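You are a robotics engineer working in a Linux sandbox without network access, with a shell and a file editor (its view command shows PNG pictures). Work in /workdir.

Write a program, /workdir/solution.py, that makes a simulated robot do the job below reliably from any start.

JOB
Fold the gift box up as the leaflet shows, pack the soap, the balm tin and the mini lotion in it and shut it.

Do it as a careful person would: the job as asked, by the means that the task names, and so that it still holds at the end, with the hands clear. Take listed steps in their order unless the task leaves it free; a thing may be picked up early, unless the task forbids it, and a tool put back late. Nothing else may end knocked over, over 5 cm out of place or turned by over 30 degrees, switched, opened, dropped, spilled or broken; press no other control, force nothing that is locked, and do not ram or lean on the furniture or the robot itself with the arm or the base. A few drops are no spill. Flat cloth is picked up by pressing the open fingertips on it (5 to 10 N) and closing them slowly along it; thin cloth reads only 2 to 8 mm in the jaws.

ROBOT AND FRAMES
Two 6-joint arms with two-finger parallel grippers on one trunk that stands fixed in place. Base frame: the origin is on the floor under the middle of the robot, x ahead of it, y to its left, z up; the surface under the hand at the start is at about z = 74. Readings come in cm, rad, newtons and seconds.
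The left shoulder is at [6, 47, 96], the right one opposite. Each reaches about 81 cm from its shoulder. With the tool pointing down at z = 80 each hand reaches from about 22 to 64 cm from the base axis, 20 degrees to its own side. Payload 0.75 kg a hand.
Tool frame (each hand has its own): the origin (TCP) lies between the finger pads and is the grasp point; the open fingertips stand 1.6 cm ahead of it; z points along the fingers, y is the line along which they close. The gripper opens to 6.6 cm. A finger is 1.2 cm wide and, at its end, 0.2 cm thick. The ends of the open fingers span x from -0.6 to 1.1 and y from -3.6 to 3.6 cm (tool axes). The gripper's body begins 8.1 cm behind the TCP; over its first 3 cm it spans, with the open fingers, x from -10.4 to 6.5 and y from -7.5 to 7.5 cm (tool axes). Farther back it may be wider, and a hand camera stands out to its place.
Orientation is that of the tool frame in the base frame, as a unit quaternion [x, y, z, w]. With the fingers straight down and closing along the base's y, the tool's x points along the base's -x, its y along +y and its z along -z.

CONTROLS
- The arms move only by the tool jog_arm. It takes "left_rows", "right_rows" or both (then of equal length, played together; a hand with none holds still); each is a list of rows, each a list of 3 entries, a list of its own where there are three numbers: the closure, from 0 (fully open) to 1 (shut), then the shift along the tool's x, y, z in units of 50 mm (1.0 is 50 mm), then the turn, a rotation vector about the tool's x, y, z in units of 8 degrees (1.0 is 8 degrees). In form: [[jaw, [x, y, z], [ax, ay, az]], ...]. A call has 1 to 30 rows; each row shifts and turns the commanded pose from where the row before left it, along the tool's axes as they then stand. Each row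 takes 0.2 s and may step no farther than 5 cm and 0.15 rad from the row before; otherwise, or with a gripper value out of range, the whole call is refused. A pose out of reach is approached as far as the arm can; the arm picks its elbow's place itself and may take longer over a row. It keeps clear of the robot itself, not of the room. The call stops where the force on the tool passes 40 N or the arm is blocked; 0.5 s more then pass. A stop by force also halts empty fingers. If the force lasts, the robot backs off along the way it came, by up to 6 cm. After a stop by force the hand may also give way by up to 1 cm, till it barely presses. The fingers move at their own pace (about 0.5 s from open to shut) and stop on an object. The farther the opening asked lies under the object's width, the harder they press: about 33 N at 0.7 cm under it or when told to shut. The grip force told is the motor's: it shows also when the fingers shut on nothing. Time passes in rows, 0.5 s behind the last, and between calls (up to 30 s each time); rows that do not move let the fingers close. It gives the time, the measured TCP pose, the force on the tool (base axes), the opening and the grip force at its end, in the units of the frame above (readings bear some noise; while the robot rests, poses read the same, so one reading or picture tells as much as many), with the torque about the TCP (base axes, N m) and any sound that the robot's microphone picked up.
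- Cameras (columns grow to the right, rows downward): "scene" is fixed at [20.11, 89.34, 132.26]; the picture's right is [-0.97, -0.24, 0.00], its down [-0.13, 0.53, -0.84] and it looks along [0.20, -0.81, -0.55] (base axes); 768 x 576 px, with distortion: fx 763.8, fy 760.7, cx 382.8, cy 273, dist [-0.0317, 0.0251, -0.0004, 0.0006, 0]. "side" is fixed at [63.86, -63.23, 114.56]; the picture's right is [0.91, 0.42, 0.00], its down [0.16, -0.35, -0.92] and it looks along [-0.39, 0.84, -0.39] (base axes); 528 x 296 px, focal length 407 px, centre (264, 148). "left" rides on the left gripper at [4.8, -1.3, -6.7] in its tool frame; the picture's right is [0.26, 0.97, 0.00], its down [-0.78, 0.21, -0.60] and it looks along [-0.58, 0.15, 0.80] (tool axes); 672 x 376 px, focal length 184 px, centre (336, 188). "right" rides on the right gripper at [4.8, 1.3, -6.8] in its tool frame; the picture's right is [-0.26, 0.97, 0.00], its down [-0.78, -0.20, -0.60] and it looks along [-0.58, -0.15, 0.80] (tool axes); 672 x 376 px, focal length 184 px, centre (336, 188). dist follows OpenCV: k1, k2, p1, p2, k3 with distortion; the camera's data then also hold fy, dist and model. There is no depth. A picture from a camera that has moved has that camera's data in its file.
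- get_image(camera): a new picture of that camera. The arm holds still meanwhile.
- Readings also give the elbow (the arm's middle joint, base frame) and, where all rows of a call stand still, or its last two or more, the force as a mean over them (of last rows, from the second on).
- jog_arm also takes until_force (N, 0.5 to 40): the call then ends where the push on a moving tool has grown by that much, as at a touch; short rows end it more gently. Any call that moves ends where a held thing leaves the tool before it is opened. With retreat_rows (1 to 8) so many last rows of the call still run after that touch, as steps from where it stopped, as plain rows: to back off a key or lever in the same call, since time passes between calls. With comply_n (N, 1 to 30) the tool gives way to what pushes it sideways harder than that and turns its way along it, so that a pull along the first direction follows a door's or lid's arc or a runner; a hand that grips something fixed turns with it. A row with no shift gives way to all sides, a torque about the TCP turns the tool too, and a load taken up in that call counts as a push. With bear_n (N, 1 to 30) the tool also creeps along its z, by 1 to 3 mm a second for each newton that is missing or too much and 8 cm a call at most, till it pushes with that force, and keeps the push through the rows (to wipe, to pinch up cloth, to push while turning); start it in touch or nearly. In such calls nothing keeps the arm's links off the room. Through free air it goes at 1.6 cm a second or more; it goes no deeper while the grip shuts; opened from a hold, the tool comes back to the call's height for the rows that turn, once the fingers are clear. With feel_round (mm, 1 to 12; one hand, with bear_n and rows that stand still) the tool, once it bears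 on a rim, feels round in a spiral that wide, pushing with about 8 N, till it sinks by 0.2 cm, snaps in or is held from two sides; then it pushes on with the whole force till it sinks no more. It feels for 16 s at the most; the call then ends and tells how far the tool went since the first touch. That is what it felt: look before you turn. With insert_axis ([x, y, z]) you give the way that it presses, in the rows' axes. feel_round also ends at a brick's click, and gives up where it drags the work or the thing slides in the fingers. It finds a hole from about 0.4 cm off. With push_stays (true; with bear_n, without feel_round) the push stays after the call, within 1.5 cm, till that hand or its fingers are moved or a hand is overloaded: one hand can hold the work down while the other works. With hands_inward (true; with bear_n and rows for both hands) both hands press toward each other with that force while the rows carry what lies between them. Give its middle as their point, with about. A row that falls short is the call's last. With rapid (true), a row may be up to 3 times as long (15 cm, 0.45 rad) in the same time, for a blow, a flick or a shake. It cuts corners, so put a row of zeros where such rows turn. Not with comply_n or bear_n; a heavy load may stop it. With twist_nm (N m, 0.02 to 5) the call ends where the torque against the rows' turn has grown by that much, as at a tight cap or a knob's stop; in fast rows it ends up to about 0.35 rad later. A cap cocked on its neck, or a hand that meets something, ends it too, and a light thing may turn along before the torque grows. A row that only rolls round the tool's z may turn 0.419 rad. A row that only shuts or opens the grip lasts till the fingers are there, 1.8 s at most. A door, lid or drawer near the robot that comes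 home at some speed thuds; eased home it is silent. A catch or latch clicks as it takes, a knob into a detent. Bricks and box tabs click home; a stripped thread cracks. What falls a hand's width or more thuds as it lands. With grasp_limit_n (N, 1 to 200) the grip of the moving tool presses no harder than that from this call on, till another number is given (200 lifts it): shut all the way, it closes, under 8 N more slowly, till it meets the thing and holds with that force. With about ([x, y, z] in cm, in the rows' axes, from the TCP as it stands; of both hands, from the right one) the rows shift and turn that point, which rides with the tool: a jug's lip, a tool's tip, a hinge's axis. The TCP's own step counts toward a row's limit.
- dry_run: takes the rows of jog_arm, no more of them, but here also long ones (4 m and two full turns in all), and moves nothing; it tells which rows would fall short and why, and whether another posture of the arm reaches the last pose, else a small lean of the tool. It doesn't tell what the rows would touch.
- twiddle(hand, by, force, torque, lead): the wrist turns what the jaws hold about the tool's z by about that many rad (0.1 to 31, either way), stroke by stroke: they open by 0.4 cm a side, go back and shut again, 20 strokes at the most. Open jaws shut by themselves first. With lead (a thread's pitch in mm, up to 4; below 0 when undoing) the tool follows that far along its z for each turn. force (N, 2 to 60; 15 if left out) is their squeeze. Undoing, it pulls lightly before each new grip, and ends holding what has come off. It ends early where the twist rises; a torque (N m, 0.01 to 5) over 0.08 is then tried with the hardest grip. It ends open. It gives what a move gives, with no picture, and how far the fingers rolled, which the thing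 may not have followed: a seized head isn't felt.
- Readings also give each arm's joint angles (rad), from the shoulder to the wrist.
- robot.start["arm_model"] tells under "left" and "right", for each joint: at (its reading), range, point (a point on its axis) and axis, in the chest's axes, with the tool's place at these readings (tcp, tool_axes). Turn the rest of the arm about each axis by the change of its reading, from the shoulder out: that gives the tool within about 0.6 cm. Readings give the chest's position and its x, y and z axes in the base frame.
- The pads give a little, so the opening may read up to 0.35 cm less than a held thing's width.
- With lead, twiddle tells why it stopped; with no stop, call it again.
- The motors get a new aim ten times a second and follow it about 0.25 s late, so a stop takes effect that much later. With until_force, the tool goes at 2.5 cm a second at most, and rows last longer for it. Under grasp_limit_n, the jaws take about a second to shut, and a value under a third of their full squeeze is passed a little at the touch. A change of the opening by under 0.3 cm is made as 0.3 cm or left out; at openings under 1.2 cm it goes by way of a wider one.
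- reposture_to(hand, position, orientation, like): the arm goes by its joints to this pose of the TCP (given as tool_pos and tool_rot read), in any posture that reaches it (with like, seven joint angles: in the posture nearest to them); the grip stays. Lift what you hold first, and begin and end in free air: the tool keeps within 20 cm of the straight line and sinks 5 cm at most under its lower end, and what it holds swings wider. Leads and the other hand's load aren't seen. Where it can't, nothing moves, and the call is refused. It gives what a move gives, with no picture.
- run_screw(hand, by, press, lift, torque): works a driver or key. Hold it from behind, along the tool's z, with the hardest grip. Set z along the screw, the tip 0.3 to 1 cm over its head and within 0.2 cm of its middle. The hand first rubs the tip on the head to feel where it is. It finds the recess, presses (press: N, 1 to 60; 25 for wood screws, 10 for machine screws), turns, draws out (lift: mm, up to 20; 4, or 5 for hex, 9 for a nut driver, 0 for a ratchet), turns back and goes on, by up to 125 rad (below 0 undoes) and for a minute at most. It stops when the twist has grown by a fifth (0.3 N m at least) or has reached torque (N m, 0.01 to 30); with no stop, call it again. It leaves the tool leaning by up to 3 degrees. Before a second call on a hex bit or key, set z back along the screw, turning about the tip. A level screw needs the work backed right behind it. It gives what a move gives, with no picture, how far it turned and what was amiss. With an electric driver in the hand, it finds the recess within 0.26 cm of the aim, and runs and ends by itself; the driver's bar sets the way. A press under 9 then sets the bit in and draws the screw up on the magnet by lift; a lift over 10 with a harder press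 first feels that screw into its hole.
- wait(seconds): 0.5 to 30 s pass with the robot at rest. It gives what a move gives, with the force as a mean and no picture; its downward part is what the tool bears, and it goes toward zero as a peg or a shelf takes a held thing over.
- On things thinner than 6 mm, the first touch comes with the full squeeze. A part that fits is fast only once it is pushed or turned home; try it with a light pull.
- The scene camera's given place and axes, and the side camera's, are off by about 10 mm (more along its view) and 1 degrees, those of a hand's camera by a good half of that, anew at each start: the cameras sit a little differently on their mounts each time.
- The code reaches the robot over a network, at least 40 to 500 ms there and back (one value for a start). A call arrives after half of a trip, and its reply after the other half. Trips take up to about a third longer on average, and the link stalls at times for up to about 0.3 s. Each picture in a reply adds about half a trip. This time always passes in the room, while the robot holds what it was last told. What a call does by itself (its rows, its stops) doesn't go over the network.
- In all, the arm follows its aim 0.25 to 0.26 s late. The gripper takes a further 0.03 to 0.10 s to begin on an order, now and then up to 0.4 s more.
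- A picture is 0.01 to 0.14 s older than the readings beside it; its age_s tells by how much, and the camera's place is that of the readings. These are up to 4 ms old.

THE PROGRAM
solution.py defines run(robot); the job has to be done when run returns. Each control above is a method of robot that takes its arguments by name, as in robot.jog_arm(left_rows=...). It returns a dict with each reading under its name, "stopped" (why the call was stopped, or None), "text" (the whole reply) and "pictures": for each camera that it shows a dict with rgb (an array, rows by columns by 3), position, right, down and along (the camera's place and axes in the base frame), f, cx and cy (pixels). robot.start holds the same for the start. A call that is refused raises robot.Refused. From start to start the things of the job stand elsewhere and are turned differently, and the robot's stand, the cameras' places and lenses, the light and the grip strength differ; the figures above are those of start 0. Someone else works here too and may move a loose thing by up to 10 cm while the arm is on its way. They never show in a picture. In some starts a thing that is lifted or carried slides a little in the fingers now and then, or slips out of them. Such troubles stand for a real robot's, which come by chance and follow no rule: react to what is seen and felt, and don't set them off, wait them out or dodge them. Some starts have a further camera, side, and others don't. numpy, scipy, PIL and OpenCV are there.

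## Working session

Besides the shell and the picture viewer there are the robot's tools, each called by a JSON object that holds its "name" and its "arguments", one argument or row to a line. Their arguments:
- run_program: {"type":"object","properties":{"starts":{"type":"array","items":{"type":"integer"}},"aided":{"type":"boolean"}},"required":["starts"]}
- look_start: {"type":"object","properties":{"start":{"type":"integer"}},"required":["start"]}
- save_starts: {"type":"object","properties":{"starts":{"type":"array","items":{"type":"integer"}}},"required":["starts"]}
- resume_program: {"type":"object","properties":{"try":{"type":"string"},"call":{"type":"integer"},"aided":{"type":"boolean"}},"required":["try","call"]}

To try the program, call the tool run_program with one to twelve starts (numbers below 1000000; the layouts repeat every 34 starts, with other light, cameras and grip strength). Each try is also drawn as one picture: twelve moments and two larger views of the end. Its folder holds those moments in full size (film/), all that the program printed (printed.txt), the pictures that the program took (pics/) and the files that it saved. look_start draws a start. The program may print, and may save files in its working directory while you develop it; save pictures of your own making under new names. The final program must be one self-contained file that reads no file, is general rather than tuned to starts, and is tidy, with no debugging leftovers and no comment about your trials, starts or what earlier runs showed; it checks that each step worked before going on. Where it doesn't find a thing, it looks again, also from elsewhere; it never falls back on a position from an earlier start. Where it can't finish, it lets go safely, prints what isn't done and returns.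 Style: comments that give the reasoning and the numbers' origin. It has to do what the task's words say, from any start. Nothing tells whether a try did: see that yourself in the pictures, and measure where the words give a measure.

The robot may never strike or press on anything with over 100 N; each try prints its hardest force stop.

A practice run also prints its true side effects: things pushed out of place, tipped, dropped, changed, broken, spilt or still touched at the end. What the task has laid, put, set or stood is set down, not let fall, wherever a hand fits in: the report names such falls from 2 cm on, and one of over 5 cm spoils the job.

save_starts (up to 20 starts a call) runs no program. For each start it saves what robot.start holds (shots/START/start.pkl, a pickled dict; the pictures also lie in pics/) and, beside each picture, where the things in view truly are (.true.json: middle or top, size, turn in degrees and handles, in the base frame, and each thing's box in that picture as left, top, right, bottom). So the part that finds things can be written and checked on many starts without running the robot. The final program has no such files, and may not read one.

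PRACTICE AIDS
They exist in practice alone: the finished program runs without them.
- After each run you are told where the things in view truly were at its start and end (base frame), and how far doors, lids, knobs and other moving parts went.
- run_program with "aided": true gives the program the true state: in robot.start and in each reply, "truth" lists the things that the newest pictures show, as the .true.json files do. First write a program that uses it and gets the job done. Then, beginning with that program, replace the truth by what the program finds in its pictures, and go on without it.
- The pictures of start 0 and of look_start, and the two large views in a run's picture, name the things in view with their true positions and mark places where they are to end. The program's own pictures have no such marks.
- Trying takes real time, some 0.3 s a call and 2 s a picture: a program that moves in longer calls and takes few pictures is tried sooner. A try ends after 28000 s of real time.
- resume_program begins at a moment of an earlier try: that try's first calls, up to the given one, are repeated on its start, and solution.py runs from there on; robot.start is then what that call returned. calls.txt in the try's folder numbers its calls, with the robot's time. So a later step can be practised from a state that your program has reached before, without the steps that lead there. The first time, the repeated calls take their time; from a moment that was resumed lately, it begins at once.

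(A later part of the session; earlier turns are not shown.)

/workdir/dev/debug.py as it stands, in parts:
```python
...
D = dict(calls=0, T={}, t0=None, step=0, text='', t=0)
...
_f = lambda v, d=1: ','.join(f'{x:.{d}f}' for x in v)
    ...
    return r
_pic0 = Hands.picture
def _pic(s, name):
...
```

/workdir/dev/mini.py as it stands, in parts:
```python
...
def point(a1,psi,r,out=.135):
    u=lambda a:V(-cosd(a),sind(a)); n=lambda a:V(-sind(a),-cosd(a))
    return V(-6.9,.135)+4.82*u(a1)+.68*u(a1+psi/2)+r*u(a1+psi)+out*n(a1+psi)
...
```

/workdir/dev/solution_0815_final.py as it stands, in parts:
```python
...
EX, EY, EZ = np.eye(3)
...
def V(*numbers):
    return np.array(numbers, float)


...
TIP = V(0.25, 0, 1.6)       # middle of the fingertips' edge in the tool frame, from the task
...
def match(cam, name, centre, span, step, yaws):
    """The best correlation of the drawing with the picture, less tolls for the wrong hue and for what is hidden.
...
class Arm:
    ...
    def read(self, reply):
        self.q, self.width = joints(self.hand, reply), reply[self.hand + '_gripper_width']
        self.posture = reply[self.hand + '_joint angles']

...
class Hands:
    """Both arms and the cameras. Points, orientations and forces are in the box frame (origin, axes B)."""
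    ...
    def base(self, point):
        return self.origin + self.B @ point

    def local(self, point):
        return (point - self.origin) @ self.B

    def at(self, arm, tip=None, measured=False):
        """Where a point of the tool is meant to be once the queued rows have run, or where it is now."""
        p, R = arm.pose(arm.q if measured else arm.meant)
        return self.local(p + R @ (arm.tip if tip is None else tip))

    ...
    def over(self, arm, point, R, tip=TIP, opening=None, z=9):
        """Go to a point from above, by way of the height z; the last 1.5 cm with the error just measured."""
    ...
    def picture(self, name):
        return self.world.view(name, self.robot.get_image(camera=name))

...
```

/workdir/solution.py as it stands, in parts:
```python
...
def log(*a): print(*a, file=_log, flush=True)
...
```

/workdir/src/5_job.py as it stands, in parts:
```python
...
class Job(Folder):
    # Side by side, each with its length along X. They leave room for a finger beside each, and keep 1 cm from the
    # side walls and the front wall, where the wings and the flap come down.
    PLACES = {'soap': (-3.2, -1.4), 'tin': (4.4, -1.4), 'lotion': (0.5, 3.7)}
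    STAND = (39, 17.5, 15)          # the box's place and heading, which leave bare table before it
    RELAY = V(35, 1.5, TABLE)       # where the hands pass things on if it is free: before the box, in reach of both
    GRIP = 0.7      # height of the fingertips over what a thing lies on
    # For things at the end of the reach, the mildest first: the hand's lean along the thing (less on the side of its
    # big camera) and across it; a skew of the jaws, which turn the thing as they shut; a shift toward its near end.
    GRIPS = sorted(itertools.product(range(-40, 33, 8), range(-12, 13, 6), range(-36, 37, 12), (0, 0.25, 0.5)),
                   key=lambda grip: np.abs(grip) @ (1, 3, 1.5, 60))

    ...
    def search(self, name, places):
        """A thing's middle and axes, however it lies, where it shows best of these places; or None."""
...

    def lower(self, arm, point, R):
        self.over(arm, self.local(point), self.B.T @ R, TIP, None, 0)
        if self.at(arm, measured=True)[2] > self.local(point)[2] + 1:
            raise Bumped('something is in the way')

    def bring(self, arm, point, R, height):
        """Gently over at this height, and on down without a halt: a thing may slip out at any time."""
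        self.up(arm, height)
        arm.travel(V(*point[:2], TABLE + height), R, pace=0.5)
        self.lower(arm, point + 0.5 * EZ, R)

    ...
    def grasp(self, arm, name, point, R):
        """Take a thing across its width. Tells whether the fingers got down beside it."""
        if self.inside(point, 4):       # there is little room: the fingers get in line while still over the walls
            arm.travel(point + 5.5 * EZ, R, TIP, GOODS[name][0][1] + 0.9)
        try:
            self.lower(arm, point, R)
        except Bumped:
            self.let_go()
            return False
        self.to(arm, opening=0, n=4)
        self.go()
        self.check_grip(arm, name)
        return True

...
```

{"name": "resume_program", "arguments": {
  "try": "runs/122_start1015",
  "call": 397,
  "aided": true
}}

```text
start 1015: the program ran to its end; ended at 926 s after 81 calls; force stops 1, the hardest at 42 N; side effects: none; picture: runs/124_start1015/film.png
truly, at the start (base frame, cm): gift box middle [42.0, 16.3, 74.1], turned -28.0 degrees; soap middle [45.0, -11.5, 75.9], turned 117.0 degrees; gift box inside top [42.1, 16.4, 74.3], turned -28.0 degrees; balm tin middle [52.9, -7.4, 75.8], turned 101.0 degrees; mini lotion middle [61.4, -5.3, 75.9], turned -164.0 degrees; gift box left side middle [32.2, 21.5, 74.1], turned to 0.0 degrees (shut 90.0, open 0.0); gift box front wall middle [37.6, 8.1, 74.1], turned to -0.0 degrees (shut 90.0, open 0.0); gift box left front ear middle [27.8, 13.1, 74.1], turned to -0.0 degrees (shut 90.0, open 0.0); gift box back wall middle [46.4, 24.5, 74.1], turned to -0.0 degrees (shut 90.0, open 0.0); gift box left back ear middle [36.6, 29.7, 74.1], turned to 0.0 degrees (shut 90.0, open 0.0); parts board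 middle [53.2, -8.3, 74.4], turned 111.0 degrees; gift box wall top middle [36.3, 5.6, 74.1], turned to -0.0 degrees (shut 90.0, open 0.0); gift box inner wall middle [35.0, 3.3, 74.1], turned to 0.0 degrees (shut 90.0, open 0.0); gift box right side middle [51.8, 11.0, 74.1], turned to 0.0 degrees (shut 90.0, open 0.0); gift box right front ear middle [47.2, 2.7, 74.1], turned to -0.0 degrees (shut 90.0, open 0.0); gift box right back ear middle [56.1, 19.2, 74.1], turned to 0.0 degrees (shut 90.0, open 0.0)
truly, at the end (base frame, cm): gift box middle [39.5, 17.0, 74.1], turned 14.0 degrees; soap middle [37.2, 14.7, 75.4], turned -167.0 degrees; gift box inside top [39.4, 17.1, 74.3], turned 14.0 degrees; balm tin middle [43.9, 17.1, 75.3], turned -166.0 degrees; mini lotion middle [39.1, 21.0, 75.4], turned -76.0 degrees; gift box wall top middle [41.1, 10.6, 79.0], turned to 87.6 degrees (shut 90.0, open 0.0); gift box right back ear middle [43.6, 25.0, 76.6], turned to 86.3 degrees (shut 90.0, open 0.0); gift box left back ear middle [32.0, 22.1, 76.6], turned to 86.3 degrees (shut 90.0, open 0.0); gift box back wall middle [37.3, 25.4, 75.7], turned to 40.6 degrees (shut 90.0, open 0.0); gift box lid middle [35.7, 31.9, 81.4], turned to 0.0 degrees (shut 90.0, open 0.0); gift box inner wall middle [41.0, 10.9, 76.6], turned to 91.5 degrees (shut 90.0, open 0.0); gift box right side middle [47.9, 19.1, 76.6], turned to 89.2 degrees (shut 90.0, open 0.0); gift box left side middle [31.0, 14.9, 76.6], turned to 89.2 degrees (shut 90.0, open 0.0); gift box right lid wing middle [44.0, 33.0, 83.0], turned to 87.9 degrees (shut 90.0, open 0.0); gift box front wall middle [41.1, 10.2, 76.6], turned to 89.4 degrees (shut 90.0, open 0.0); gift box left lid wing middle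 [27.9, 29.0, 83.0], turned to 87.8 degrees (shut 90.0, open 0.0)
truly, parts that move: gift box left side turns from 90 (shut) to 0 (open) degrees: 0 at the start, 0 to 144.3 on the way, 89.2 at the end; gift box front wall turns from 90 (shut) to 0 (open) degrees: -0 at the start, -1.5 to 90.4 on the way, 89.4 at the end; gift box left front ear turns from 90 (shut) to 0 (open) degrees: -0 at the start, -23 to 150.5 on the way, 89.6 at the end; gift box back wall turns from 90 (shut) to 0 (open) degrees: -0 at the start, -1.4 to 44.6 on the way, 40.6 at the end; gift box left back ear turns from 90 (shut) to 0 (open) degrees: 0 at the start, -23 to 149.7 on the way, 86.3 at the end; gift box wall top turns from 90 (shut) to 0 (open) degrees: -0 at the start, -0.4 to 97.1 on the way, 87.6 at the end; gift box inner wall turns from 90 (shut) to 0 (open) degrees: 0 at the start, 0 to 110.5 on the way, 91.5 at the end; gift box right side turns from 90 (shut) to 0 (open) degrees: 0 at the start, 0 to 143.7 on the way, 89.2 at the end
finished
```

```bash
cd /workdir; cut -c1-220 runs/124_start1015/log.txt
```

```text
== #363 t=784 pack
#368 LOOK LSLSLS at 39.5,17.1,14.2 fw=91 wt=88 iw=92 bw=40 f=57 fs=89 ffe=90 fbe=87 gw=87 ns=89 nfe=90 nbe=87 nw=86  | 0.0,-0.1,-0.2 bw=40 fbe=86 ffe=90 fs=89 gw=88 f=59 fw=89? iw=90? nbe=86 nfe=90? ns=89 nw=88 wt=88?
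-- #368 t=789 pack lotion
#370 sweep<read_labels r -7.5,-24.0,21.0 e 0.1,-0.1,0.0 F 5,3,-0 | 0.0,-0.1,-0.2 bw=40 fbe=86? ffe=90? fs=89? gw=88 f=59 fw=89 iw=92 nbe=86 nfe=90 ns=89? nw=88 wt=88  
#371 FIND lotion right span 26 z 74.8 62.8,-4.5,74.8 yaw 252 | 63.2,-4.9,75.9 yaw 159.0 T0
#374 sweep<bare_spot r -6.4,-17.9,21.1 e -0.3,0.2,0.1 F -7,-5,-2 | 0.0,-0.1,-0.2 bw=40? fbe=86? ffe=90 fs=89? gw=88 f=59 fw=89 iw=92 nbe=86? nfe=90 ns=89 nw=88 wt=88  
#376 sweep<bare_spot r -5.9,-18.2,21.0 e 0.3,-0.1,-0.0 F 5,4,1 | 0.0,-0.1,-0.2 bw=40? fbe=86? ffe=90 fs=89? gw=88 f=59 fw=89 iw=92 nbe=86? nfe=90 ns=89 nw=88 wt=88  
#377 FIND tin right span 15 z 74.8 43.8,17.0,74.8 yaw -8 | 44.0,17.1,75.3 yaw -166.0 T0
#380 FIND lotion right span 1.2 z 74.8 none | 63.2,-4.9,75.9 yaw 159.0 T0
#380 BODY lotion n1 sc -1.19 57.8,-6.2,75.9 T0 | 63.2,-4.9,75.9 T0
#380 FIND lotion right span 12 z 74.8 63.4,-4.2,74.8 yaw 250 | 63.2,-4.9,75.9 yaw 159.0 T0
#383 grasp<carry r 16.2,-29.0,1.6 e 0.1,0.1,0.1 F -3,-3,1 w3.51 | 0.0,-0.1,-0.2 bw=40 fbe=86? ffe=90 fs=89? gw=88 f=59 fw=89 iw=92 nbe=86 nfe=90? ns=89? nw=88 wt=88  
#386 set_down<carry r -9.0,-17.1,0.5 e -0.1,0.0,-0.2 F 1,-0,1 w3.51 | 0.0,-0.1,-0.2 bw=40? fbe=86? ffe=90 fs=89? gw=88 f=59 fw=89 iw=92 nbe=86? nfe=90 ns=89 nw=88 wt=88  
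#387 set_down<carry r -9.4,-17.1,9.5 e -0.5,-0.1,-0.5 F 0,-1,-1 w4.40 | 0.0,-0.1,-0.2 bw=40? fbe=86? ffe=90 fs=89? gw=88 f=59 fw=89 iw=92 nbe=86? nfe=90 ns=89 nw=88 wt=88  
#388 FIND lotion right span 1.2 z 74.0 34.9,1.2,74.0 yaw 270 | 34.9,1.1,75.1 yaw -180.0 T0
#392 FIND lotion left span 1.2 z 74.0 34.9,1.1,74.0 yaw 272 | 34.9,1.1,75.1 yaw -180.0 T0
#394 CHECK Sl!Sl!Sl!
#397 grasp<carry l -8.4,-14.2,0.5 e -0.0,0.1,-0.3 F -0,3,4 w3.59 | -0.0,0.0,-0.1 bw=40 fbe=86 ffe=90 fs=89 gw=88? f=59? fw=89 iw=92 nbe=86 nfe=90 ns=89 nw=88? wt=88  
#400 set_down<carry l 0.7,3.3,2.4 e 0.2,-0.6,1.4 F -1,-0,4 w3.59 | -0.0,0.0,-0.1 bw=40 fbe=86 ffe=90 fs=89 gw=88? f=59? fw=89 iw=92 nbe=86 nfe=90 ns=89 nw=88? wt=88 stopped in row 1 (left hand): the force on the tool pas
#403 set_down<carry l -8.5,-14.1,0.5 e -0.1,0.1,-0.2 F -1,3,2 w3.59 | -0.0,0.0,-0.1 bw=40 fbe=86 ffe=90 fs=89 gw=88? f=59? fw=89 iw=92 nbe=86 nfe=90 ns=89 nw=88? wt=88  
#404 set_down<carry l -8.4,-14.4,10.1 e 0.0,-0.2,0.1 F 1,0,-1 w4.51 | -0.0,0.0,-0.1 bw=40 fbe=86 ffe=90 fs=89 gw=88? f=59? fw=89 iw=92 nbe=86 nfe=90 ns=89 nw=88? wt=88  
#405 let_go<pack_good r -17.5,-36.1,23.6 e 0.1,-0.1,0.1 F 1,1,-2 w5.92 | -0.0,0.0,-0.1 bw=40 fbe=86 ffe=90 fs=89 gw=88? f=59? fw=89 iw=92 nbe=86 nfe=90 ns=89 nw=88? wt=88  
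#406 let_go<pack_good r -17.5,-36.0,23.7 e 0.1,-0.0,0.2 F 1,0,-0 w5.92 | -0.0,0.0,-0.1 bw=40 fbe=86 ffe=90 fs=89 gw=88? f=59? fw=89 iw=92 nbe=86 nfe=90 ns=89 nw=88? wt=88  
#408 let_go<pack_good l -8.7,-14.7,10.4 e -0.2,-0.3,0.3 F -0,1,0 w5.99 | -0.0,0.0,-0.1 bw=40 fbe=86 ffe=90 fs=89 gw=88? f=59? fw=89 iw=92 nbe=86 nfe=90 ns=89 nw=88? wt=88  
#409 let_go<pack_good l -8.6,-14.5,19.7 e -0.2,-0.1,-0.3 F -1,4,-1 w5.99 | -0.0,0.0,-0.1 bw=40 fbe=86? ffe=90 fs=89 gw=88? f=59? fw=89 iw=92 nbe=86 nfe=90 ns=89 nw=88 wt=88  
#414 LOOK LSLSLS at 39.6,17.1,14.2 fw=91 wt=88 iw=92 bw=40 f=57 fs=89 ffe=90 fbe=87 gw=87 ns=89 nfe=90 nbe=88 nw=86  | -0.1,-0.0,-0.2 bw=40 fbe=86 ffe=90? fs=89 gw=88 f=59 fw=89? iw=92 nbe=86 nfe=90? ns=89 nw=88 wt=88
#416 views<search l -8.7,-12.3,23.1 e 0.3,0.3,0.2 F -2,5,-1 | -0.1,-0.0,-0.2 bw=40 fbe=86 ffe=90 fs=89 gw=88? f=59? fw=89 iw=92 nbe=86 nfe=90 ns=89 nw=88 wt=88  
#418 views<search l -11.9,-3.7,19.9 e 0.1,-0.2,0.1 F 1,-3,-0 | -0.1,-0.0,-0.2 bw=40 fbe=86? ffe=90 fs=89? gw=88? f=59 fw=89 iw=92 nbe=86 nfe=90 ns=89 nw=88 wt=88  
#421 views<search r -12.6,-18.9,22.6 e 0.1,-0.3,0.4 F -3,-3,-1 | -0.1,-0.0,-0.2 bw=40 fbe=86? ffe=90? fs=89? gw=88 f=59 fw=89 iw=92 nbe=86 nfe=90 ns=89 nw=88 wt=88  
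#423 views<search r -17.7,-23.5,19.1 e 0.2,0.2,0.2 F 2,2,-1 | -0.1,-0.0,-0.2 bw=40 fbe=86 ffe=90? fs=89? gw=88 f=59 fw=89 iw=92 nbe=86 nfe=90 ns=89? nw=88 wt=88  
#426 FIND soap left span 15 z 74.8 37.0,15.0,74.8 yaw 16 | 37.3,15.3,75.4 yaw -165.0 T0
#426 BODY lotion n5 sc 0.82 34.7,1.2,75.0 T11 | 34.7,0.9,75.1 T0
#430 FIND lotion left span 1.2 z 74.0 34.7,1.0,74.0 yaw 272 | 34.7,0.9,75.1 yaw -179.0 T0
#432 CHECK Sl!Sl!Sl!
#435 grasp<carry l -8.8,-14.2,0.6 e -0.0,0.0,-0.2 F 1,-1,5 w3.59 | -0.1,0.1,-0.2 bw=40 fbe=86 ffe=90 fs=89 gw=88? f=59? fw=89 iw=92 nbe=86 nfe=90 ns=89 nw=88? wt=88  
#438 set_down<carry l 0.4,3.9,1.1 e -0.0,0.1,0.1 F -1,2,7 w3.59 | -0.1,0.1,-0.2 bw=40 fbe=86 ffe=90 fs=89 gw=88? f=59? fw=89 iw=92 nbe=86 nfe=90 ns=89 nw=88? wt=88  
#439 set_down<carry l 0.6,4.1,9.8 e 0.1,0.2,-0.2 F 1,0,-2 w4.51 | -0.0,0.1,-0.2 bw=41 fbe=86 ffe=90? fs=89 gw=88 f=59? fw=89 iw=92 nbe=86 nfe=90? ns=89 nw=88 wt=88  
#442 FIND lotion left span 1.2 z 74.3 39.2,21.0,74.3 yaw 13 | 39.3,21.0,75.4 yaw -76.0 T0
#443 pack<_pack l 0.1,2.2,13.8 e 0.1,0.2,-0.2 F 0,0,-2 | -0.0,0.0,-0.1 bw=41 fbe=86 ffe=90? fs=89 gw=88 f=59? fw=89 iw=92 nbe=86 nfe=90? ns=89 nw=88 wt=88  
#444 FIND soap left span 1.2 z 74.3 37.3,14.9,74.3 yaw 13 | 37.4,14.7,75.4 yaw -167.0 T0
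#444 FIND tin left span 1.2 z 74.3 44.0,17.2,74.3 yaw -8 | 44.1,17.1,75.3 yaw -166.0 T0
#444 FIND lotion left span 1.2 z 74.3 39.1,20.9,74.3 yaw 14 | 39.3,21.0,75.4 yaw -76.0 T0
FINISHED t=925 -0.0,0.0,-0.1 bw=41 fbe=86 ffe=90? fs=89 gw=88 f=59? fw=89 iw=92 nbe=86 nfe=90? ns=89 nw=88 wt=88
```

```bash
cd /workdir; python3 - <<'E'
import glob,re,numpy as np
g=[];sd=[];n=0
for f in sorted(glob.glob('runs/1[0-2]*/log.txt'))+sorted(glob.glob('runs/09*/log.txt')):
    t=open(f).read()
    if 'pack lotion' in t: n+=1
    for l in t.split('\n'):
        m=re.match(r'#\d+ (grasp<carry|set_down<carry) ([lr]) (\S+) e (\S+) F (\S+)',l)
        if m:
            p=[float(x) for x in m[3].split(',')]; e=[float(x) for x in m[4].split(',')]
            if p[2]<4: (g if m[1][0]=='g' else sd).append((e[2],f,l[:90]))
        if 'BUMPED' in l and re.search('set_down|lower|bring|grasp',l[:40]): print(f,l[:80],l[-60:])
print(n,len(g),len(sd))
for a in (g,sd):
    print(np.percentile([x[0] for x in a],[1,10,50,90,99]))
    for x in sorted(a)[-8:]: print(x)
E
```

```text
runs/120_start275/log.txt #301 over<lower l -3.5,-3.5,4.8 e -0.3,-2.2,1.8 F -2,-6,22 w4.70 | 0.2,7.0,0.8 T 7 nfe=90 ns=89 nw=85 wt=88   BUMPED the left hand is held up
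runs/120_start275/log.txt #394 over<lower l 4.6,-2.8,5.1 e 0.2,-1.4,2.2 F -3,-2,24 w4.70 | -0.5,6.6,10.5 T  nfe=90 ns=89 nw=85? wt=88   BUMPED the left hand is held up
runs/120_start275/log.txt #452 over<lower l -2.9,-9.4,6.4 e -7.4,-8.0,3.5 F -0,-1,0 w0.00 | 0.1,-0.2,1.0 b ng left the tool; the commanded pose is now the measured one
runs/121_start291/log.txt #333 over<lower r -1.3,-37.0,5.2 e 6.0,-22.7,2.5 F -0,-1,-0 w0.00 | -0.1,0.1,0.6 ng left the tool; the commanded pose is now the measured one
runs/124_start1015/log.txt #400 set_down<carry l 0.7,3.3,2.4 e 0.2,-0.6,1.4 F -1,-0,4 w3.59 | -0.0,0.0,-0.1  after the stop); the commanded pose is now the measured one
100 649 616
[-0.452 -0.3   -0.1    0.1    0.3  ]
(0.3, 'runs/100_start237/log.txt', '#312 grasp<carry l -7.9,-14.8,1.0 e 0.2,-0.2,0.3 F 0,-3,7 w4.72 | -0.1,-0.0,-0.3 bw=40 fbe')
(0.3, 'runs/112_start252/log.txt', '#381 grasp<carry l 1.5,3.5,1.2 e 0.1,0.0,0.3 F -3,5,16 w3.54 | -0.1,0.0,0.2 bw=39 fbe=86 f')
(0.3, 'runs/112_start252/log.txt', '#472 grasp<carry l 1.5,2.7,1.2 e 0.4,0.0,0.3 F -2,4,17 w3.60 | -0.0,-0.0,1.1 bw=39 fbe=86 ')
(0.3, 'runs/112_start252/log.txt', '#578 grasp<carry l 2.0,2.4,1.3 e 0.5,-0.3,0.3 F 4,-3,10 w3.55 | -0.2,0.2,1.2 bw=39 fbe=86 ')
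(0.3, 'runs/116_start280/log.txt', '#313 grasp<carry l -7.8,-14.5,1.0 e 0.1,-0.1,0.3 F 1,-2,10 w4.70 | -0.3,0.1,-0.1 bw=42 fbe')
(0.3, 'runs/116_start280/log.txt', '#351 grasp<carry l -8.7,-15.0,1.0 e -0.1,-0.4,0.3 F 1,-3,7 w3.59 | -0.3,0.1,-0.2 bw=42 fbe')
(0.4, 'runs/103_start244/log.txt', '#315 grasp<carry l -8.3,-13.9,1.0 e 0.1,-0.1,0.4 F -0,-1,10 w4.70 | -0.1,0.1,-0.6 bw=42 fb')
(0.8, 'runs/115_start271/log.txt', '#365 grasp<carry r -3.1,-35.7,2.6 e 0.3,0.3,0.8 F -7,-2,21 w4.71 | 0.1,0.0,-0.5 bw=40 fbe=')
[-0.4 -0.3 -0.1  0.2  0.6]
(0.6, 'runs/113_start253/log.txt', '#362 set_down<carry l -8.0,-13.9,1.3 e 0.2,0.1,0.6 F -2,8,13 w4.58 | 0.0,0.0,-0.7 bw=41 fb')
(0.6, 'runs/113_start253/log.txt', '#545 set_down<carry l -7.7,-13.6,1.3 e 0.3,-0.2,0.6 F -0,4,15 w4.56 | 0.1,0.2,-0.7 bw=40 f')
(0.6, 'runs/121_start286/log.txt', '#359 set_down<carry l 4.6,-1.5,1.6 e 0.3,-0.1,0.6 F -6,7,15 w4.62 | -0.2,0.3,0.2 bw=41 fbe')
(0.7, 'runs/091_start219/log.txt', '#369 set_down<carry l 4.5,-1.2,1.7 e 0.2,0.0,0.7 F -2,4,16 w4.56 | -0.1,0.4,0.1 bw=40 fbe=')
(0.7, 'runs/100_start230/log.txt', '#378 set_down<carry l 4.5,-1.4,1.8 e 0.1,-0.0,0.7 F -7,9,20 w4.51 | -0.1,-0.1,-0.4 bw=40 f')
(0.8, 'runs/103_start243/log.txt', '#292 set_down<carry r -7.3,-13.8,1.5 e 0.2,0.1,0.8 F -5,-5,15 w4.59 | -0.0,0.2,-0.6 bw=37?')
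(1.0, 'runs/115_start271/log.txt', '#369 set_down<carry r -7.7,-13.5,1.7 e 0.3,0.4,1.0 F -0,1,14 w4.71 | 0.1,0.0,-0.5 bw=40? f')
(1.4, 'runs/124_start1015/log.txt', '#400 set_down<carry l 0.7,3.3,2.4 e 0.2,-0.6,1.4 F -1,-0,4 w3.59 | -0.0,0.0,-0.1 bw=40 fbe')
```

```bash
cd /workdir; python3 - <<'E'
p='src/5_job.py'; s=open(p).read()
def rep(a,b):
    global s
    assert s.count(a)==1,(s.count(a),a); s=s.replace(a,b)
rep("'lotion': (0.5, 3.7)}","'lotion': (0.5, 3.85)}")
rep('''    def lower(self, arm, point, R):
        self.over(arm, self.local(point), self.B.T @ R, TIP, None, 0)
        if self.at(arm, measured=True)[2] > self.local(point)[2] + 1:
''','''    def lower(self, arm, point, R, slack):
        """Down to the point. The slack is 0.5 less than what a finger would stay above it, landing on a thing."""
        self.over(arm, self.local(point), self.B.T @ R, TIP, None, 0)
        if self.at(arm, measured=True)[2] > self.local(point)[2] + slack:
''')
rep("self.lower(arm, point + 0.5 * EZ, R)","self.lower(arm, point + 0.5 * EZ, R, 0.7)")
rep("            self.lower(arm, point, R)\n","            self.lower(arm, point, R, 1)\n")
rep("The slack is 0.5 less than what a finger would stay above it, landing on a thing.","A finger that lands on a thing, 2.2 high, stays above it by more than the slack.")
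open(p,'w').write(s)
E
cat dev/x_nudge.py; dev/mk runs/123_start1015/w363.pkl stop=shut dev/x_nudge.py
```

```text
D['skip']='lotion'
_l=pickle.loads
def _ld(b):
    S=_l(b); S['D']['skip']='lotion'; return S
pickle.loads=_ld
Job.GRIPS=[g for g in Job.GRIPS if abs(g[2])<=12]
```

{"name": "resume_program", "arguments": {
  "try": "runs/123_start1015",
  "call": 363,
  "aided": true
}}

```text
start 1015: the program ran to its end; ended at 873 s after 83 calls; force stops 0; side effects: none; picture: runs/125_start1015/film.png
truly, at the start (base frame, cm): gift box middle [42.0, 16.3, 74.1], turned -28.0 degrees; soap middle [45.0, -11.5, 75.9], turned 117.0 degrees; gift box inside top [42.1, 16.4, 74.3], turned -28.0 degrees; balm tin middle [52.9, -7.4, 75.8], turned 101.0 degrees; mini lotion middle [61.4, -5.3, 75.9], turned -164.0 degrees; gift box left side middle [32.2, 21.5, 74.1], turned to 0.0 degrees (shut 90.0, open 0.0); gift box front wall middle [37.6, 8.1, 74.1], turned to -0.0 degrees (shut 90.0, open 0.0); gift box left front ear middle [27.8, 13.1, 74.1], turned to -0.0 degrees (shut 90.0, open 0.0); gift box back wall middle [46.4, 24.5, 74.1], turned to -0.0 degrees (shut 90.0, open 0.0); gift box left back ear middle [36.6, 29.7, 74.1], turned to 0.0 degrees (shut 90.0, open 0.0); parts board middle [53.2, -8.3, 74.4], turned 111.0 degrees; gift box wall top middle [36.3, 5.6, 74.1], turned to -0.0 degrees (shut 90.0, open 0.0); gift box inner wall middle [35.0, 3.3, 74.1], turned to 0.0 degrees (shut 90.0, open 0.0); gift box right side middle [51.8, 11.0, 74.1], turned to 0.0 degrees (shut 90.0, open 0.0); gift box right front ear middle [47.2, 2.7, 74.1], turned to -0.0 degrees (shut 90.0, open 0.0); gift box right back ear middle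 [56.1, 19.2, 74.1], turned to 0.0 degrees (shut 90.0, open 0.0)
truly, at the end (base frame, cm): gift box middle [39.3, 17.1, 74.1], turned 14.0 degrees; soap middle [36.5, 14.9, 75.4], turned -167.0 degrees; gift box inside top [39.3, 17.3, 74.3], turned 14.0 degrees; balm tin middle [43.6, 16.9, 75.3], turned -166.0 degrees; mini lotion middle [38.9, 21.2, 75.4], turned -76.0 degrees; gift box wall top middle [40.9, 10.7, 79.0], turned to 89.3 degrees (shut 90.0, open 0.0); gift box right back ear middle [43.5, 25.2, 76.6], turned to 85.9 degrees (shut 90.0, open 0.0); gift box lid middle [35.6, 31.9, 81.7], turned to 0.3 degrees (shut 90.0, open 0.0); gift box left back ear middle [31.9, 22.2, 76.6], turned to 86.4 degrees (shut 90.0, open 0.0); gift box back wall middle [37.2, 25.6, 75.8], turned to 42.2 degrees (shut 90.0, open 0.0); gift box right lid wing middle [43.9, 32.9, 83.2], turned to 87.2 degrees (shut 90.0, open 0.0); gift box inner wall middle [40.8, 11.1, 76.6], turned to 89.8 degrees (shut 90.0, open 0.0); gift box left lid wing middle [27.8, 28.9, 83.2], turned to 86.5 degrees (shut 90.0, open 0.0); gift box right side middle [47.7, 19.2, 76.6], turned to 89.3 degrees (shut 90.0, open 0.0); gift box left side middle [30.9, 15.0, 76.6], turned to 89.3 degrees (shut 90.0, open 0.0); gift box front wall middle [41.0, 10.4, 76.6], turned to 89.4 degrees (shut 90.0, open 0.0)
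truly, parts that move: gift box left side turns from 90 (shut) to 0 (open) degrees: 0 at the start, 0 to 143.5 on the way, 89.3 at the end; gift box front wall turns from 90 (shut) to 0 (open) degrees: -0 at the start, -0.9 to 90.2 on the way, 89.4 at the end; gift box left front ear turns from 90 (shut) to 0 (open) degrees: -0 at the start, -20.8 to 150.2 on the way, 89.6 at the end; gift box back wall turns from 90 (shut) to 0 (open) degrees: -0 at the start, -1.3 to 45.2 on the way, 42.2 at the end; gift box left back ear turns from 90 (shut) to 0 (open) degrees: 0 at the start, -20.8 to 149.9 on the way, 86.4 at the end; gift box wall top turns from 90 (shut) to 0 (open) degrees: -0 at the start, -0.3 to 97.6 on the way, 89.3 at the end; gift box inner wall turns from 90 (shut) to 0 (open) degrees: 0 at the start, 0 to 108.3 on the way, 89.8 at the end; gift box right side turns from 90 (shut) to 0 (open) degrees: 0 at the start, 0 to 143.4 on the way, 89.3 at the end
finished
```

```bash
cd /workdir; dev/pl runs/125_start1015 | cut -c1-170
```

```text
== #363 t=729 pack
-- #363 t=729 pack lotion
#366 FIND lotion right span 26 z 74.8 61.3,-5.0,74.8 yaw 284 | 61.6,-5.3,75.9 yaw -164.0 T0
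#372 FIND tin right span 15 z 74.8 43.7,16.9,74.8 yaw -8 | 43.8,16.9,75.3 yaw -166.0 T0
#375 turn_lengthwise<advance r 16.5,-22.0,8.5 e -0.1,0.0,-0.5 F 1,1,-1 w0.00 | -0.0,0.0,-0.3  
#376 FIND lotion right span 1.2 z 74.8 none | 62.7,-5.5,75.9 yaw 177.0 T0
#376 BODY lotion n1 sc 0.00 56.4,-6.2,75.9 T0 | 62.7,-5.5,75.9 T0
#376 FIND lotion right span 12 z 74.8 62.6,-4.9,74.8 yaw 268 | 62.7,-5.5,75.9 yaw 177.0 T0
#382 FIND tin right span 15 z 74.8 43.6,16.8,74.8 yaw -8 | 43.8,16.9,75.3 yaw -166.0 T0
#385 FIND lotion right span 1.2 z 74.8 none | 62.7,-5.5,75.9 yaw 177.0 T0
#385 BODY lotion n1 sc -0.98 57.7,-6.8,75.9 T0 | 62.7,-5.5,75.9 T0
#385 FIND lotion right span 12 z 74.8 62.8,-4.9,74.8 yaw 268 | 62.7,-5.5,75.9 yaw 177.0 T0
#388 grasp<carry r 16.6,-30.0,2.0 e 0.3,0.2,0.2 F -2,-2,2 w3.48 | -0.0,0.0,-0.3  
#393 set_down<carry r 16.6,-30.5,1.9 e 0.3,-0.4,0.2 F -7,-2,5 w3.48 | -0.0,0.0,-0.3  
#394 set_down<carry r 16.2,-30.1,9.6 e -0.1,0.0,-0.4 F -0,1,-3 w4.37 | -0.0,0.0,-0.3  
#403 LOOK LSLSLS at 39.4,17.2,14.3 fw=91 wt=88 iw=92 bw=42 f=57 fs=89 ffe=90 fbe=87 gw=86 ns=89 nfe=90 nbe=88 nw=86  | 0.0,-0.0,-0.3
#411 BODY lotion n3 sc -0.05 49.5,-6.4,74.4 T49 | 63.5,-5.4,75.9 T0
#411 FIND lotion left span 10 z 74.8 63.4,-5.2,74.8 yaw 257 | 63.5,-5.4,75.9 yaw 167.0 T0
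#411 FIND lotion right span 10 z 74.8 63.4,-4.8,74.8 yaw 257 | 63.5,-5.4,75.9 yaw 167.0 T0
#417 FIND tin right span 15 z 74.8 43.7,16.9,74.8 yaw -8 | 43.8,16.9,75.3 yaw -166.0 T0
#420 FIND lotion right span 1.2 z 74.8 none | 63.5,-5.4,75.9 yaw 167.0 T0
#420 BODY lotion n1 sc -1.20 58.3,-7.1,75.9 T0 | 63.5,-5.4,75.9 T0
#420 FIND lotion right span 12 z 74.8 63.6,-4.6,74.8 yaw 257 | 63.5,-5.4,75.9 yaw 167.0 T0
#423 grasp<carry r 16.6,-30.1,1.5 e 0.1,-0.1,-0.0 F -5,-1,2 w3.51 | 0.0,-0.0,-0.3  
#426 set_down<carry r -8.3,-17.3,0.6 e 0.1,0.0,-0.1 F 0,0,0 w3.51 | 0.0,-0.0,-0.3  
#427 set_down<carry r -9.0,-17.2,9.4 e -0.6,0.1,-0.6 F 0,-0,-3 w4.40 | 0.0,-0.0,-0.3  
#428 FIND lotion right span 1.2 z 74.0 35.4,1.5,74.0 yaw 270 | 35.4,1.4,75.1 yaw 179.0 T0
#432 FIND lotion left span 1.2 z 74.0 35.3,1.5,74.0 yaw 270 | 35.4,1.4,75.1 yaw 179.0 T0
#434 CHECK Sl!Sl!Sl!
#437 grasp<carry l -7.9,-14.0,0.6 e 0.0,0.1,-0.2 F 1,2,3 w3.59 | -0.0,0.1,-0.3  
#440 set_down<carry l 0.4,4.0,1.0 e -0.0,0.0,-0.0 F -1,-2,1 w3.59 | -0.0,0.1,-0.3  
#441 set_down<carry l 0.4,3.9,10.0 e -0.0,-0.1,0.0 F -0,-0,-1 w4.51 | -0.0,-0.0,-0.3  
#444 FIND lotion left span 1.2 z 74.3 39.0,21.2,74.3 yaw 14 | 39.1,21.2,75.4 yaw -76.0 T0
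#445 pack<run l 0.1,2.1,14.0 e 0.1,0.1,0.0 F -0,1,-2 | -0.0,-0.1,-0.2  
#446 FIND soap left span 1.2 z 74.3 36.6,15.0,74.3 yaw 13 | 36.7,14.9,75.4 yaw -167.0 T0
#446 FIND tin left span 1.2 z 74.3 43.7,17.0,74.3 yaw -8 | 43.8,16.9,75.3 yaw -166.0 T0
#446 FIND lotion left span 1.2 z 74.3 38.9,21.1,74.3 yaw 14 | 39.1,21.2,75.4 yaw -76.0 T0
FINISHED t=873 -0.0,-0.1,-0.2 bw=42 fbe=86 ffe=90? fs=89 gw=87 f=58? fw=89 iw=90 nbe=86 nfe=90? ns=89 nw=86 wt=89
```

```bash
cd /workdir; python3 - <<'E'
p='dev/debug.py'; s=open(p).read()
s=s.replace("_pic0 = Hands.picture","""_low0 = Job.lower
def _low(s, arm, point, R, slack):
    try: _low0(s, arm, point, R, slack)
    finally:
        e = s.at(arm, measured=True)[2] - s.local(point)[2]
        if e > 0.4: log(f"#{D['calls']} LOWER {arm.hand} {e:.2f} of {slack} F {_f(V(*D['last'][arm.hand + '_contact_force']), 0)}")
Job.lower = _low
_pic0 = Hands.picture""")
open(p,'w').write(s)
E
sed -n '/#385 FIND lotion right span 12/,/#403/p' runs/125_start1015/log.txt | cut -c1-150; sed -n 386,394p runs/125_start1015/calls.txt; sed -n 22,32p runs/125_start1015/calls.txt
cat > dev/x_nudge2.py <<'E'
_br=Job.bring
def _bring(s,arm,point,R,height):
    def note(w):
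        s.picture(arm.hand); t=D['T']['lotion']; log(w,_f(s.base(s.at(arm,measured=True))),'thing',t['centre'],t['yaw'],t['tilt'],'R',R[:,2])
    note('gripped')
    try: _br(s,arm,point,R,height)
    finally: note('brought')
Job.bring=_bring
E
dev/mk runs/123_start1015/w363.pkl stop=shut dev/x_nudge.py dev/x_nudge2.py
```

```text
#385 FIND lotion right span 12 z 74.8 62.8,-4.9,74.8 yaw 268 | 62.7,-5.5,75.9 yaw 177.0 T0
#388 grasp<carry r 16.6,-30.0,2.0 e 0.3,0.2,0.2 F -2,-2,2 w3.48 | -0.0,0.0,-0.3 bw=42 fbe=86? ffe=90 fs=89? gw=87 f=58 fw=89 iw=90 nbe=86 nfe=90? ns=8
#393 set_down<carry r 16.6,-30.5,1.9 e 0.3,-0.4,0.2 F -7,-2,5 w3.48 | -0.0,0.0,-0.3 bw=42 fbe=86? ffe=90 fs=89? gw=87 f=58 fw=89 iw=90 nbe=86 nfe=90? 
#394 set_down<carry r 16.2,-30.1,9.6 e -0.1,0.0,-0.4 F -0,1,-3 w4.37 | -0.0,0.0,-0.3 bw=42 fbe=86 ffe=90 fs=89? gw=87 f=58 fw=89 iw=90? nbe=86 nfe=90?
#395 let_go<pack_good l -1.6,24.0,23.9 e 0.2,-0.1,-0.1 F -2,3,-1 | -0.0,0.0,-0.3 bw=42 fbe=86 ffe=90 fs=89? gw=87 f=58 fw=89 iw=90? nbe=86 nfe=90? ns=
#396 let_go<pack_good l -1.6,24.0,23.9 e 0.2,-0.1,-0.1 F -2,1,-1 | -0.0,0.0,-0.3 bw=42 fbe=86 ffe=90 fs=89? gw=87 f=58 fw=89 iw=90? nbe=86 nfe=90? ns=
#398 let_go<pack_good r 16.3,-29.9,10.1 e 0.1,0.2,0.5 F -4,-1,0 w5.85 | -0.0,0.0,-0.3 bw=42 fbe=86 ffe=90 fs=89? gw=87 f=58 fw=89 iw=90? nbe=86 nfe=90
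#399 let_go<pack_good r 14.3,-32.0,13.3 e -0.2,0.8,-0.1 F 5,1,-1 w5.85 | -0.0,0.0,-0.3 bw=42 fbe=86 ffe=90 fs=89? gw=87 f=58 fw=89 iw=90? nbe=86 nfe=9
#403 LOOK LSLSLS at 39.4,17.2,14.3 fw=91 wt=88 iw=92 bw=42 f=57 fs=89 ffe=90 fbe=87 gw=86 ns=89 nfe=90 nbe=88 nw=86  | 0.0,-0.0,-0.3 bw=42 fbe=86 ffe=
386 765.5 s jog_arm
387 766.3 s jog_arm
388 767.8 s jog_arm
389 772.0 s jog_arm
390 772.8 s jog_arm
391 777.0 s jog_arm
392 777.8 s jog_arm
393 778.6 s jog_arm
394 780.6 s jog_arm
22 34.0 s jog_arm
23 35.9 s jog_arm
24 35.9 s get_image
25 37.6 s jog_arm
26 37.7 s get_image
27 41.6 s jog_arm
28 41.7 s get_image
29 43.0 s jog_arm
30 43.0 s get_image
31 44.5 s jog_arm
32 44.6 s get_image
```

{"name": "resume_program", "arguments": {
  "try": "runs/123_start1015",
  "call": 363,
  "aided": true
}}

```text
start 1015: the program ran to its end; ended at 808 s after 52 calls; force stops 0; side effects: none; picture: runs/126_start1015/film.png
truly, at the start (base frame, cm): gift box middle [42.0, 16.3, 74.1], turned -28.0 degrees; soap middle [45.0, -11.5, 75.9], turned 117.0 degrees; gift box inside top [42.1, 16.4, 74.3], turned -28.0 degrees; balm tin middle [52.9, -7.4, 75.8], turned 101.0 degrees; mini lotion middle [61.4, -5.3, 75.9], turned -164.0 degrees; gift box left side middle [32.2, 21.5, 74.1], turned to 0.0 degrees (shut 90.0, open 0.0); gift box front wall middle [37.6, 8.1, 74.1], turned to -0.0 degrees (shut 90.0, open 0.0); gift box left front ear middle [27.8, 13.1, 74.1], turned to -0.0 degrees (shut 90.0, open 0.0); gift box back wall middle [46.4, 24.5, 74.1], turned to -0.0 degrees (shut 90.0, open 0.0); gift box left back ear middle [36.6, 29.7, 74.1], turned to 0.0 degrees (shut 90.0, open 0.0); parts board middle [53.2, -8.3, 74.4], turned 111.0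 degrees; gift box wall top middle [36.3, 5.6, 74.1], turned to -0.0 degrees (shut 90.0, open 0.0); gift box inner wall middle [35.0, 3.3, 74.1], turned to 0.0 degrees (shut 90.0, open 0.0); gift box right side middle [51.8, 11.0, 74.1], turned to 0.0 degrees (shut 90.0, open 0.0); gift box right front ear middle [47.2, 2.7, 74.1], turned to -0.0 degrees (shut 90.0, open 0.0); gift box right back ear middle [56.1, 19.2, 74.1], turned to 0.0 degrees (shut 90.0, open 0.0)
truly, at the end (base frame, cm): gift box middle [39.3, 17.2, 74.1], turned 14.0 degrees; soap middle [36.4, 15.0, 75.4], turned -166.0 degrees; gift box inside top [39.3, 17.3, 74.3], turned 14.0 degrees; balm tin middle [43.6, 16.9, 75.3], turned -166.0 degrees; mini lotion middle [39.0, 21.5, 75.4], turned -75.0 degrees; gift box wall top middle [40.9, 10.7, 79.0], turned to 89.3 degrees (shut 90.0, open 0.0); gift box left back ear middle [31.8, 22.2, 76.6], turned to 86.4 degrees (shut 90.0, open 0.0); gift box lid middle [35.6, 31.9, 81.7], turned to 0.3 degrees (shut 90.0, open 0.0); gift box right back ear middle [43.5, 25.2, 76.6], turned to 85.9 degrees (shut 90.0, open 0.0); gift box back wall middle [37.2, 25.6, 75.8], turned to 42.2 degrees (shut 90.0, open 0.0); gift box inner wall middle [40.8, 11.1, 76.6], turned to 89.8 degrees (shut 90.0, open 0.0); gift box left lid wing middle [27.8, 28.9, 83.2], turned to 86.5 degrees (shut 90.0, open 0.0); gift box left side middle [30.9, 15.0, 76.6], turned to 89.3 degrees (shut 90.0, open 0.0); gift box right lid wing middle [43.9, 32.9, 83.2], turned to 87.2 degrees (shut 90.0, open 0.0); gift box right side middle [47.7, 19.3, 76.6], turned to 89.3 degrees (shut 90.0, open 0.0); gift box front wall middle [41.0, 10.4, 76.6], turned to 89.4 degrees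 (shut 90.0, open 0.0)
truly, parts that move: gift box left side turns from 90 (shut) to 0 (open) degrees: 0 at the start, 0 to 89.3 on the way, 89.3 at the end; gift box front wall turns from 90 (shut) to 0 (open) degrees: -0 at the start, -0 to 89.4 on the way, 89.4 at the end; gift box left front ear turns from 90 (shut) to 0 (open) degrees: -0 at the start, -0 to 89.6 on the way, 89.6 at the end; gift box back wall turns from 90 (shut) to 0 (open) degrees: -0 at the start, -0 to 42.2 on the way, 42.2 at the end; gift box left back ear turns from 90 (shut) to 0 (open) degrees: 0 at the start, 0 to 86.4 on the way, 86.4 at the end; gift box wall top turns from 90 (shut) to 0 (open) degrees: -0 at the start, -0 to 89.3 on the way, 89.3 at the end; gift box inner wall turns from 90 (shut) to 0 (open) degrees: 0 at the start, 0 to 89.8 on the way, 89.8 at the end; gift box right side turns from 90 (shut) to 0 (open) degrees: 0 at the start, 0 to 89.3 on the way, 89.3 at the end
finished
```

```bash
cd /workdir; dev/pl runs/126_start1015 | cut -c1-170 | grep -v -E "FIND|BODY"
```

```text
== #363 t=729 pack
-- #363 t=729 pack lotion
#375 turn_lengthwise<advance r 16.6,-22.0,8.7 e 0.0,-0.0,-0.3 F 2,2,-1 w0.00 | -0.0,0.0,-0.3  
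#387 LOWER right 0.73 of 1 F 0,-0,2
#388 grasp<carry r 16.8,-30.2,2.1 e 0.3,0.1,0.4 F 4,1,6 w3.48 | -0.0,0.0,-0.3  
gripped 63.2,-8.0,76.1 thing [63.6, -5.4, 75.9] 167.0 2 R [-0.01  0.65 -0.76]
brought 35.7,-1.7,75.2 thing [34.9, 1.2, 75.1] -170.0 3 R [-0.01  0.65 -0.76]
#393 set_down<carry r -7.9,-17.0,1.2 e 0.0,0.2,0.3 F -3,-2,6 w3.48 | -0.0,0.0,-0.3  
#394 set_down<carry r -8.4,-17.2,9.6 e -0.5,0.0,-0.4 F -0,0,-3 w4.37 | -0.0,0.0,-0.3  
#401 CHECK Sl!Sl!Sl!
#404 grasp<carry l -7.9,-13.6,0.4 e -0.1,0.2,-0.3 F -1,3,2 w3.59 | -0.0,0.1,-0.2  
gripped 35.2,2.0,74.4 thing [35.0, 1.7, 75.1] -170.0 1 R [-0.  0. -1.]
brought 39.3,21.2,75.5 thing [39.4, 21.3, 76.3] -75.0 0 R [-0.  0. -1.]
#409 set_down<carry l 0.5,4.2,0.8 e 0.0,0.3,-0.2 F 0,-0,1 w3.59 | -0.0,0.1,-0.2  
#410 set_down<carry l 0.5,4.0,9.9 e 0.0,0.1,-0.1 F 0,1,-2 w4.51 | -0.0,0.1,-0.2  
#414 pack<run l -0.2,2.1,13.9 e -0.2,0.1,-0.1 F 0,-1,-2 | -0.0,0.0,-0.2  
FINISHED t=808 -0.0,0.0,-0.2 bw=42 fbe=86 ffe=90? fs=89 gw=87 f=58? fw=89 iw=90 nbe=86 nfe=90? ns=89 nw=86 wt=89
```

```bash
cd /workdir; python3 - <<'E'
p='src/5_job.py'; s=open(p).read()
def rep(a,b):
    global s
    assert s.count(a)==1,(s.count(a),a); s=s.replace(a,b)
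rep('''    def lower(self, arm, point, R, slack):
        """Down to the point. A finger that lands on a thing, 2.2 high, stays above it by more than the slack."""
''','''    def lower(self, arm, point, R):
        """Down to the point. Friction alone may keep the hand 0.7 too high; by more, a finger has landed."""
''')
rep("self.local(point)[2] + slack:","self.local(point)[2] + 1:")
rep("self.lower(arm, point + 0.5 * EZ, R, 0.7)","self.lower(arm, point + 0.5 * EZ, R)")
rep("self.lower(arm, point, R, 1)\n","self.lower(arm, point, R)\n")
open(p,'w').write(s)
p='dev/debug.py'; s=open(p).read()
s=s.replace("def _low(s, arm, point, R, slack)","def _low(s, arm, point, R)").replace("_low0(s, arm, point, R, slack)","_low0(s, arm, point, R)").replace(" of {slack}","")
open(p,'w').write(s)
E
diff dev/src_0810/5_job.py src/5_job.py; dev/mk; python3 -c "
print([s for s in range(400,700) if s%34==29],[s for s in range(400,700) if s%34==19],[s for s in range(400,700) if s%34==25])"
```

```text
6c6
<     PLACES = {'soap': (-3.2, -1.4), 'tin': (4.4, -1.4), 'lotion': (0.5, 3.7)}
---
>     PLACES = {'soap': (-3.2, -1.4), 'tin': (4.4, -1.4), 'lotion': (0.5, 3.85)}
10,13c10,13
<     # For things at the end of the reach, the mildest first: the hand's lean along the thing and across it, and a
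<     # skew of the jaws, which turn the thing as they shut.
<     GRIPS = sorted(itertools.product(range(-40, 41, 8), range(-12, 13, 6), range(-36, 37, 12)),
<                    key=lambda grip: np.abs(grip) @ (1, 3, 1.5))
---
>     # For things at the end of the reach, the mildest first: the hand's lean along the thing (less on the side of its
>     # big camera) and across it; a skew of the jaws, which turn the thing as they shut; a shift toward its near end.
>     GRIPS = sorted(itertools.product(range(-40, 33, 8), range(-12, 13, 6), range(-36, 37, 12), (0, 0.25, 0.5)),
>                    key=lambda grip: np.abs(grip) @ (1, 3, 1.5, 60))
192c192
<         """The most upright grip that reaches both the thing and the goal: the hand's orientation at each, or None."""
---
>         """The mildest grip that reaches the thing and the goal: its point, the hand's orientation at each; or None."""
202,204c202,206
<         into_box = goal[2] > TABLE
<         for along, across, skew in self.GRIPS[:1] if into_box else self.GRIPS:
<             if (GOODS[name][0][1] + 1.2 * abs(sind(skew))) / cosd(skew) > OPEN - 1:
---
>         into_box, (length, width, _), axis = goal[2] > TABLE, GOODS[name][0], rz(yaw) @ EX
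>         inward = axis * np.sign(axis @ (SHOULDER[arm.hand] - under))
>         for along, across, skew, shift in self.GRIPS[:1] if into_box else self.GRIPS:
>             # Skewed jaws need more opening, and near an end one of them would miss the thing.
>             if (width + 1.2 * abs(sind(skew))) / cosd(skew) > OPEN - 1 or shift * abs(skew) > 10:
206c208
<             pairs = []
---
>             point, pairs = under + shift * (length - width) * inward, []
211c213
<                 pairs += [(pick, put) for put in puts if reaches(under, pick) and reaches(goal, put)]
---
>                 pairs += [(pick, put) for put in puts if reaches(point, pick) and reaches(goal, put)]
213,214c215,216
<                 return min(pairs, key=lambda pair: (self.hemmed_in(name, under, pair[0]),
<                                                     twist(under, pair[0]) + twist(goal, pair[1])))
---
>                 return point, *min(pairs, key=lambda pair: (self.hemmed_in(name, point, pair[0]),
>                                                             twist(point, pair[0]) + twist(goal, pair[1])))
229a232
>         """Down to the point. Friction alone may keep the hand 0.7 too high; by more, a finger has landed."""
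298c301
<     def move_good(self, arm, name, cam, under, yaw, goal, pick, put):
---
>     def move_good(self, arm, name, cam, under, yaw, goal, point, pick, put):
300c303
<         holds = [hold for hold in self.holds(name, under, pick) if arm.reaches(*hold)] or [(under, pick)]
---
>         holds = [hold for hold in self.holds(name, point, pick) if arm.reaches(*hold)] or [(point, pick)]
332c335,336
<             if not self.holds(name, was, plan[0]):
---
>             point, pick, _ = plan
>             if not self.holds(name, point, pick):
335c339
<             self.over(arm, self.local(was + 6.2 * EZ), self.B.T @ plan[0], TIP, OPEN)       # for a close look
---
>             self.over(arm, self.local(point + 6.2 * EZ), self.B.T @ pick, TIP, OPEN)        # for a close look
[403, 437, 471, 505, 539, 573, 607, 641, 675] [427, 461, 495, 529, 563, 597, 631, 665, 699] [433, 467, 501, 535, 569, 603, 637, 671]
```

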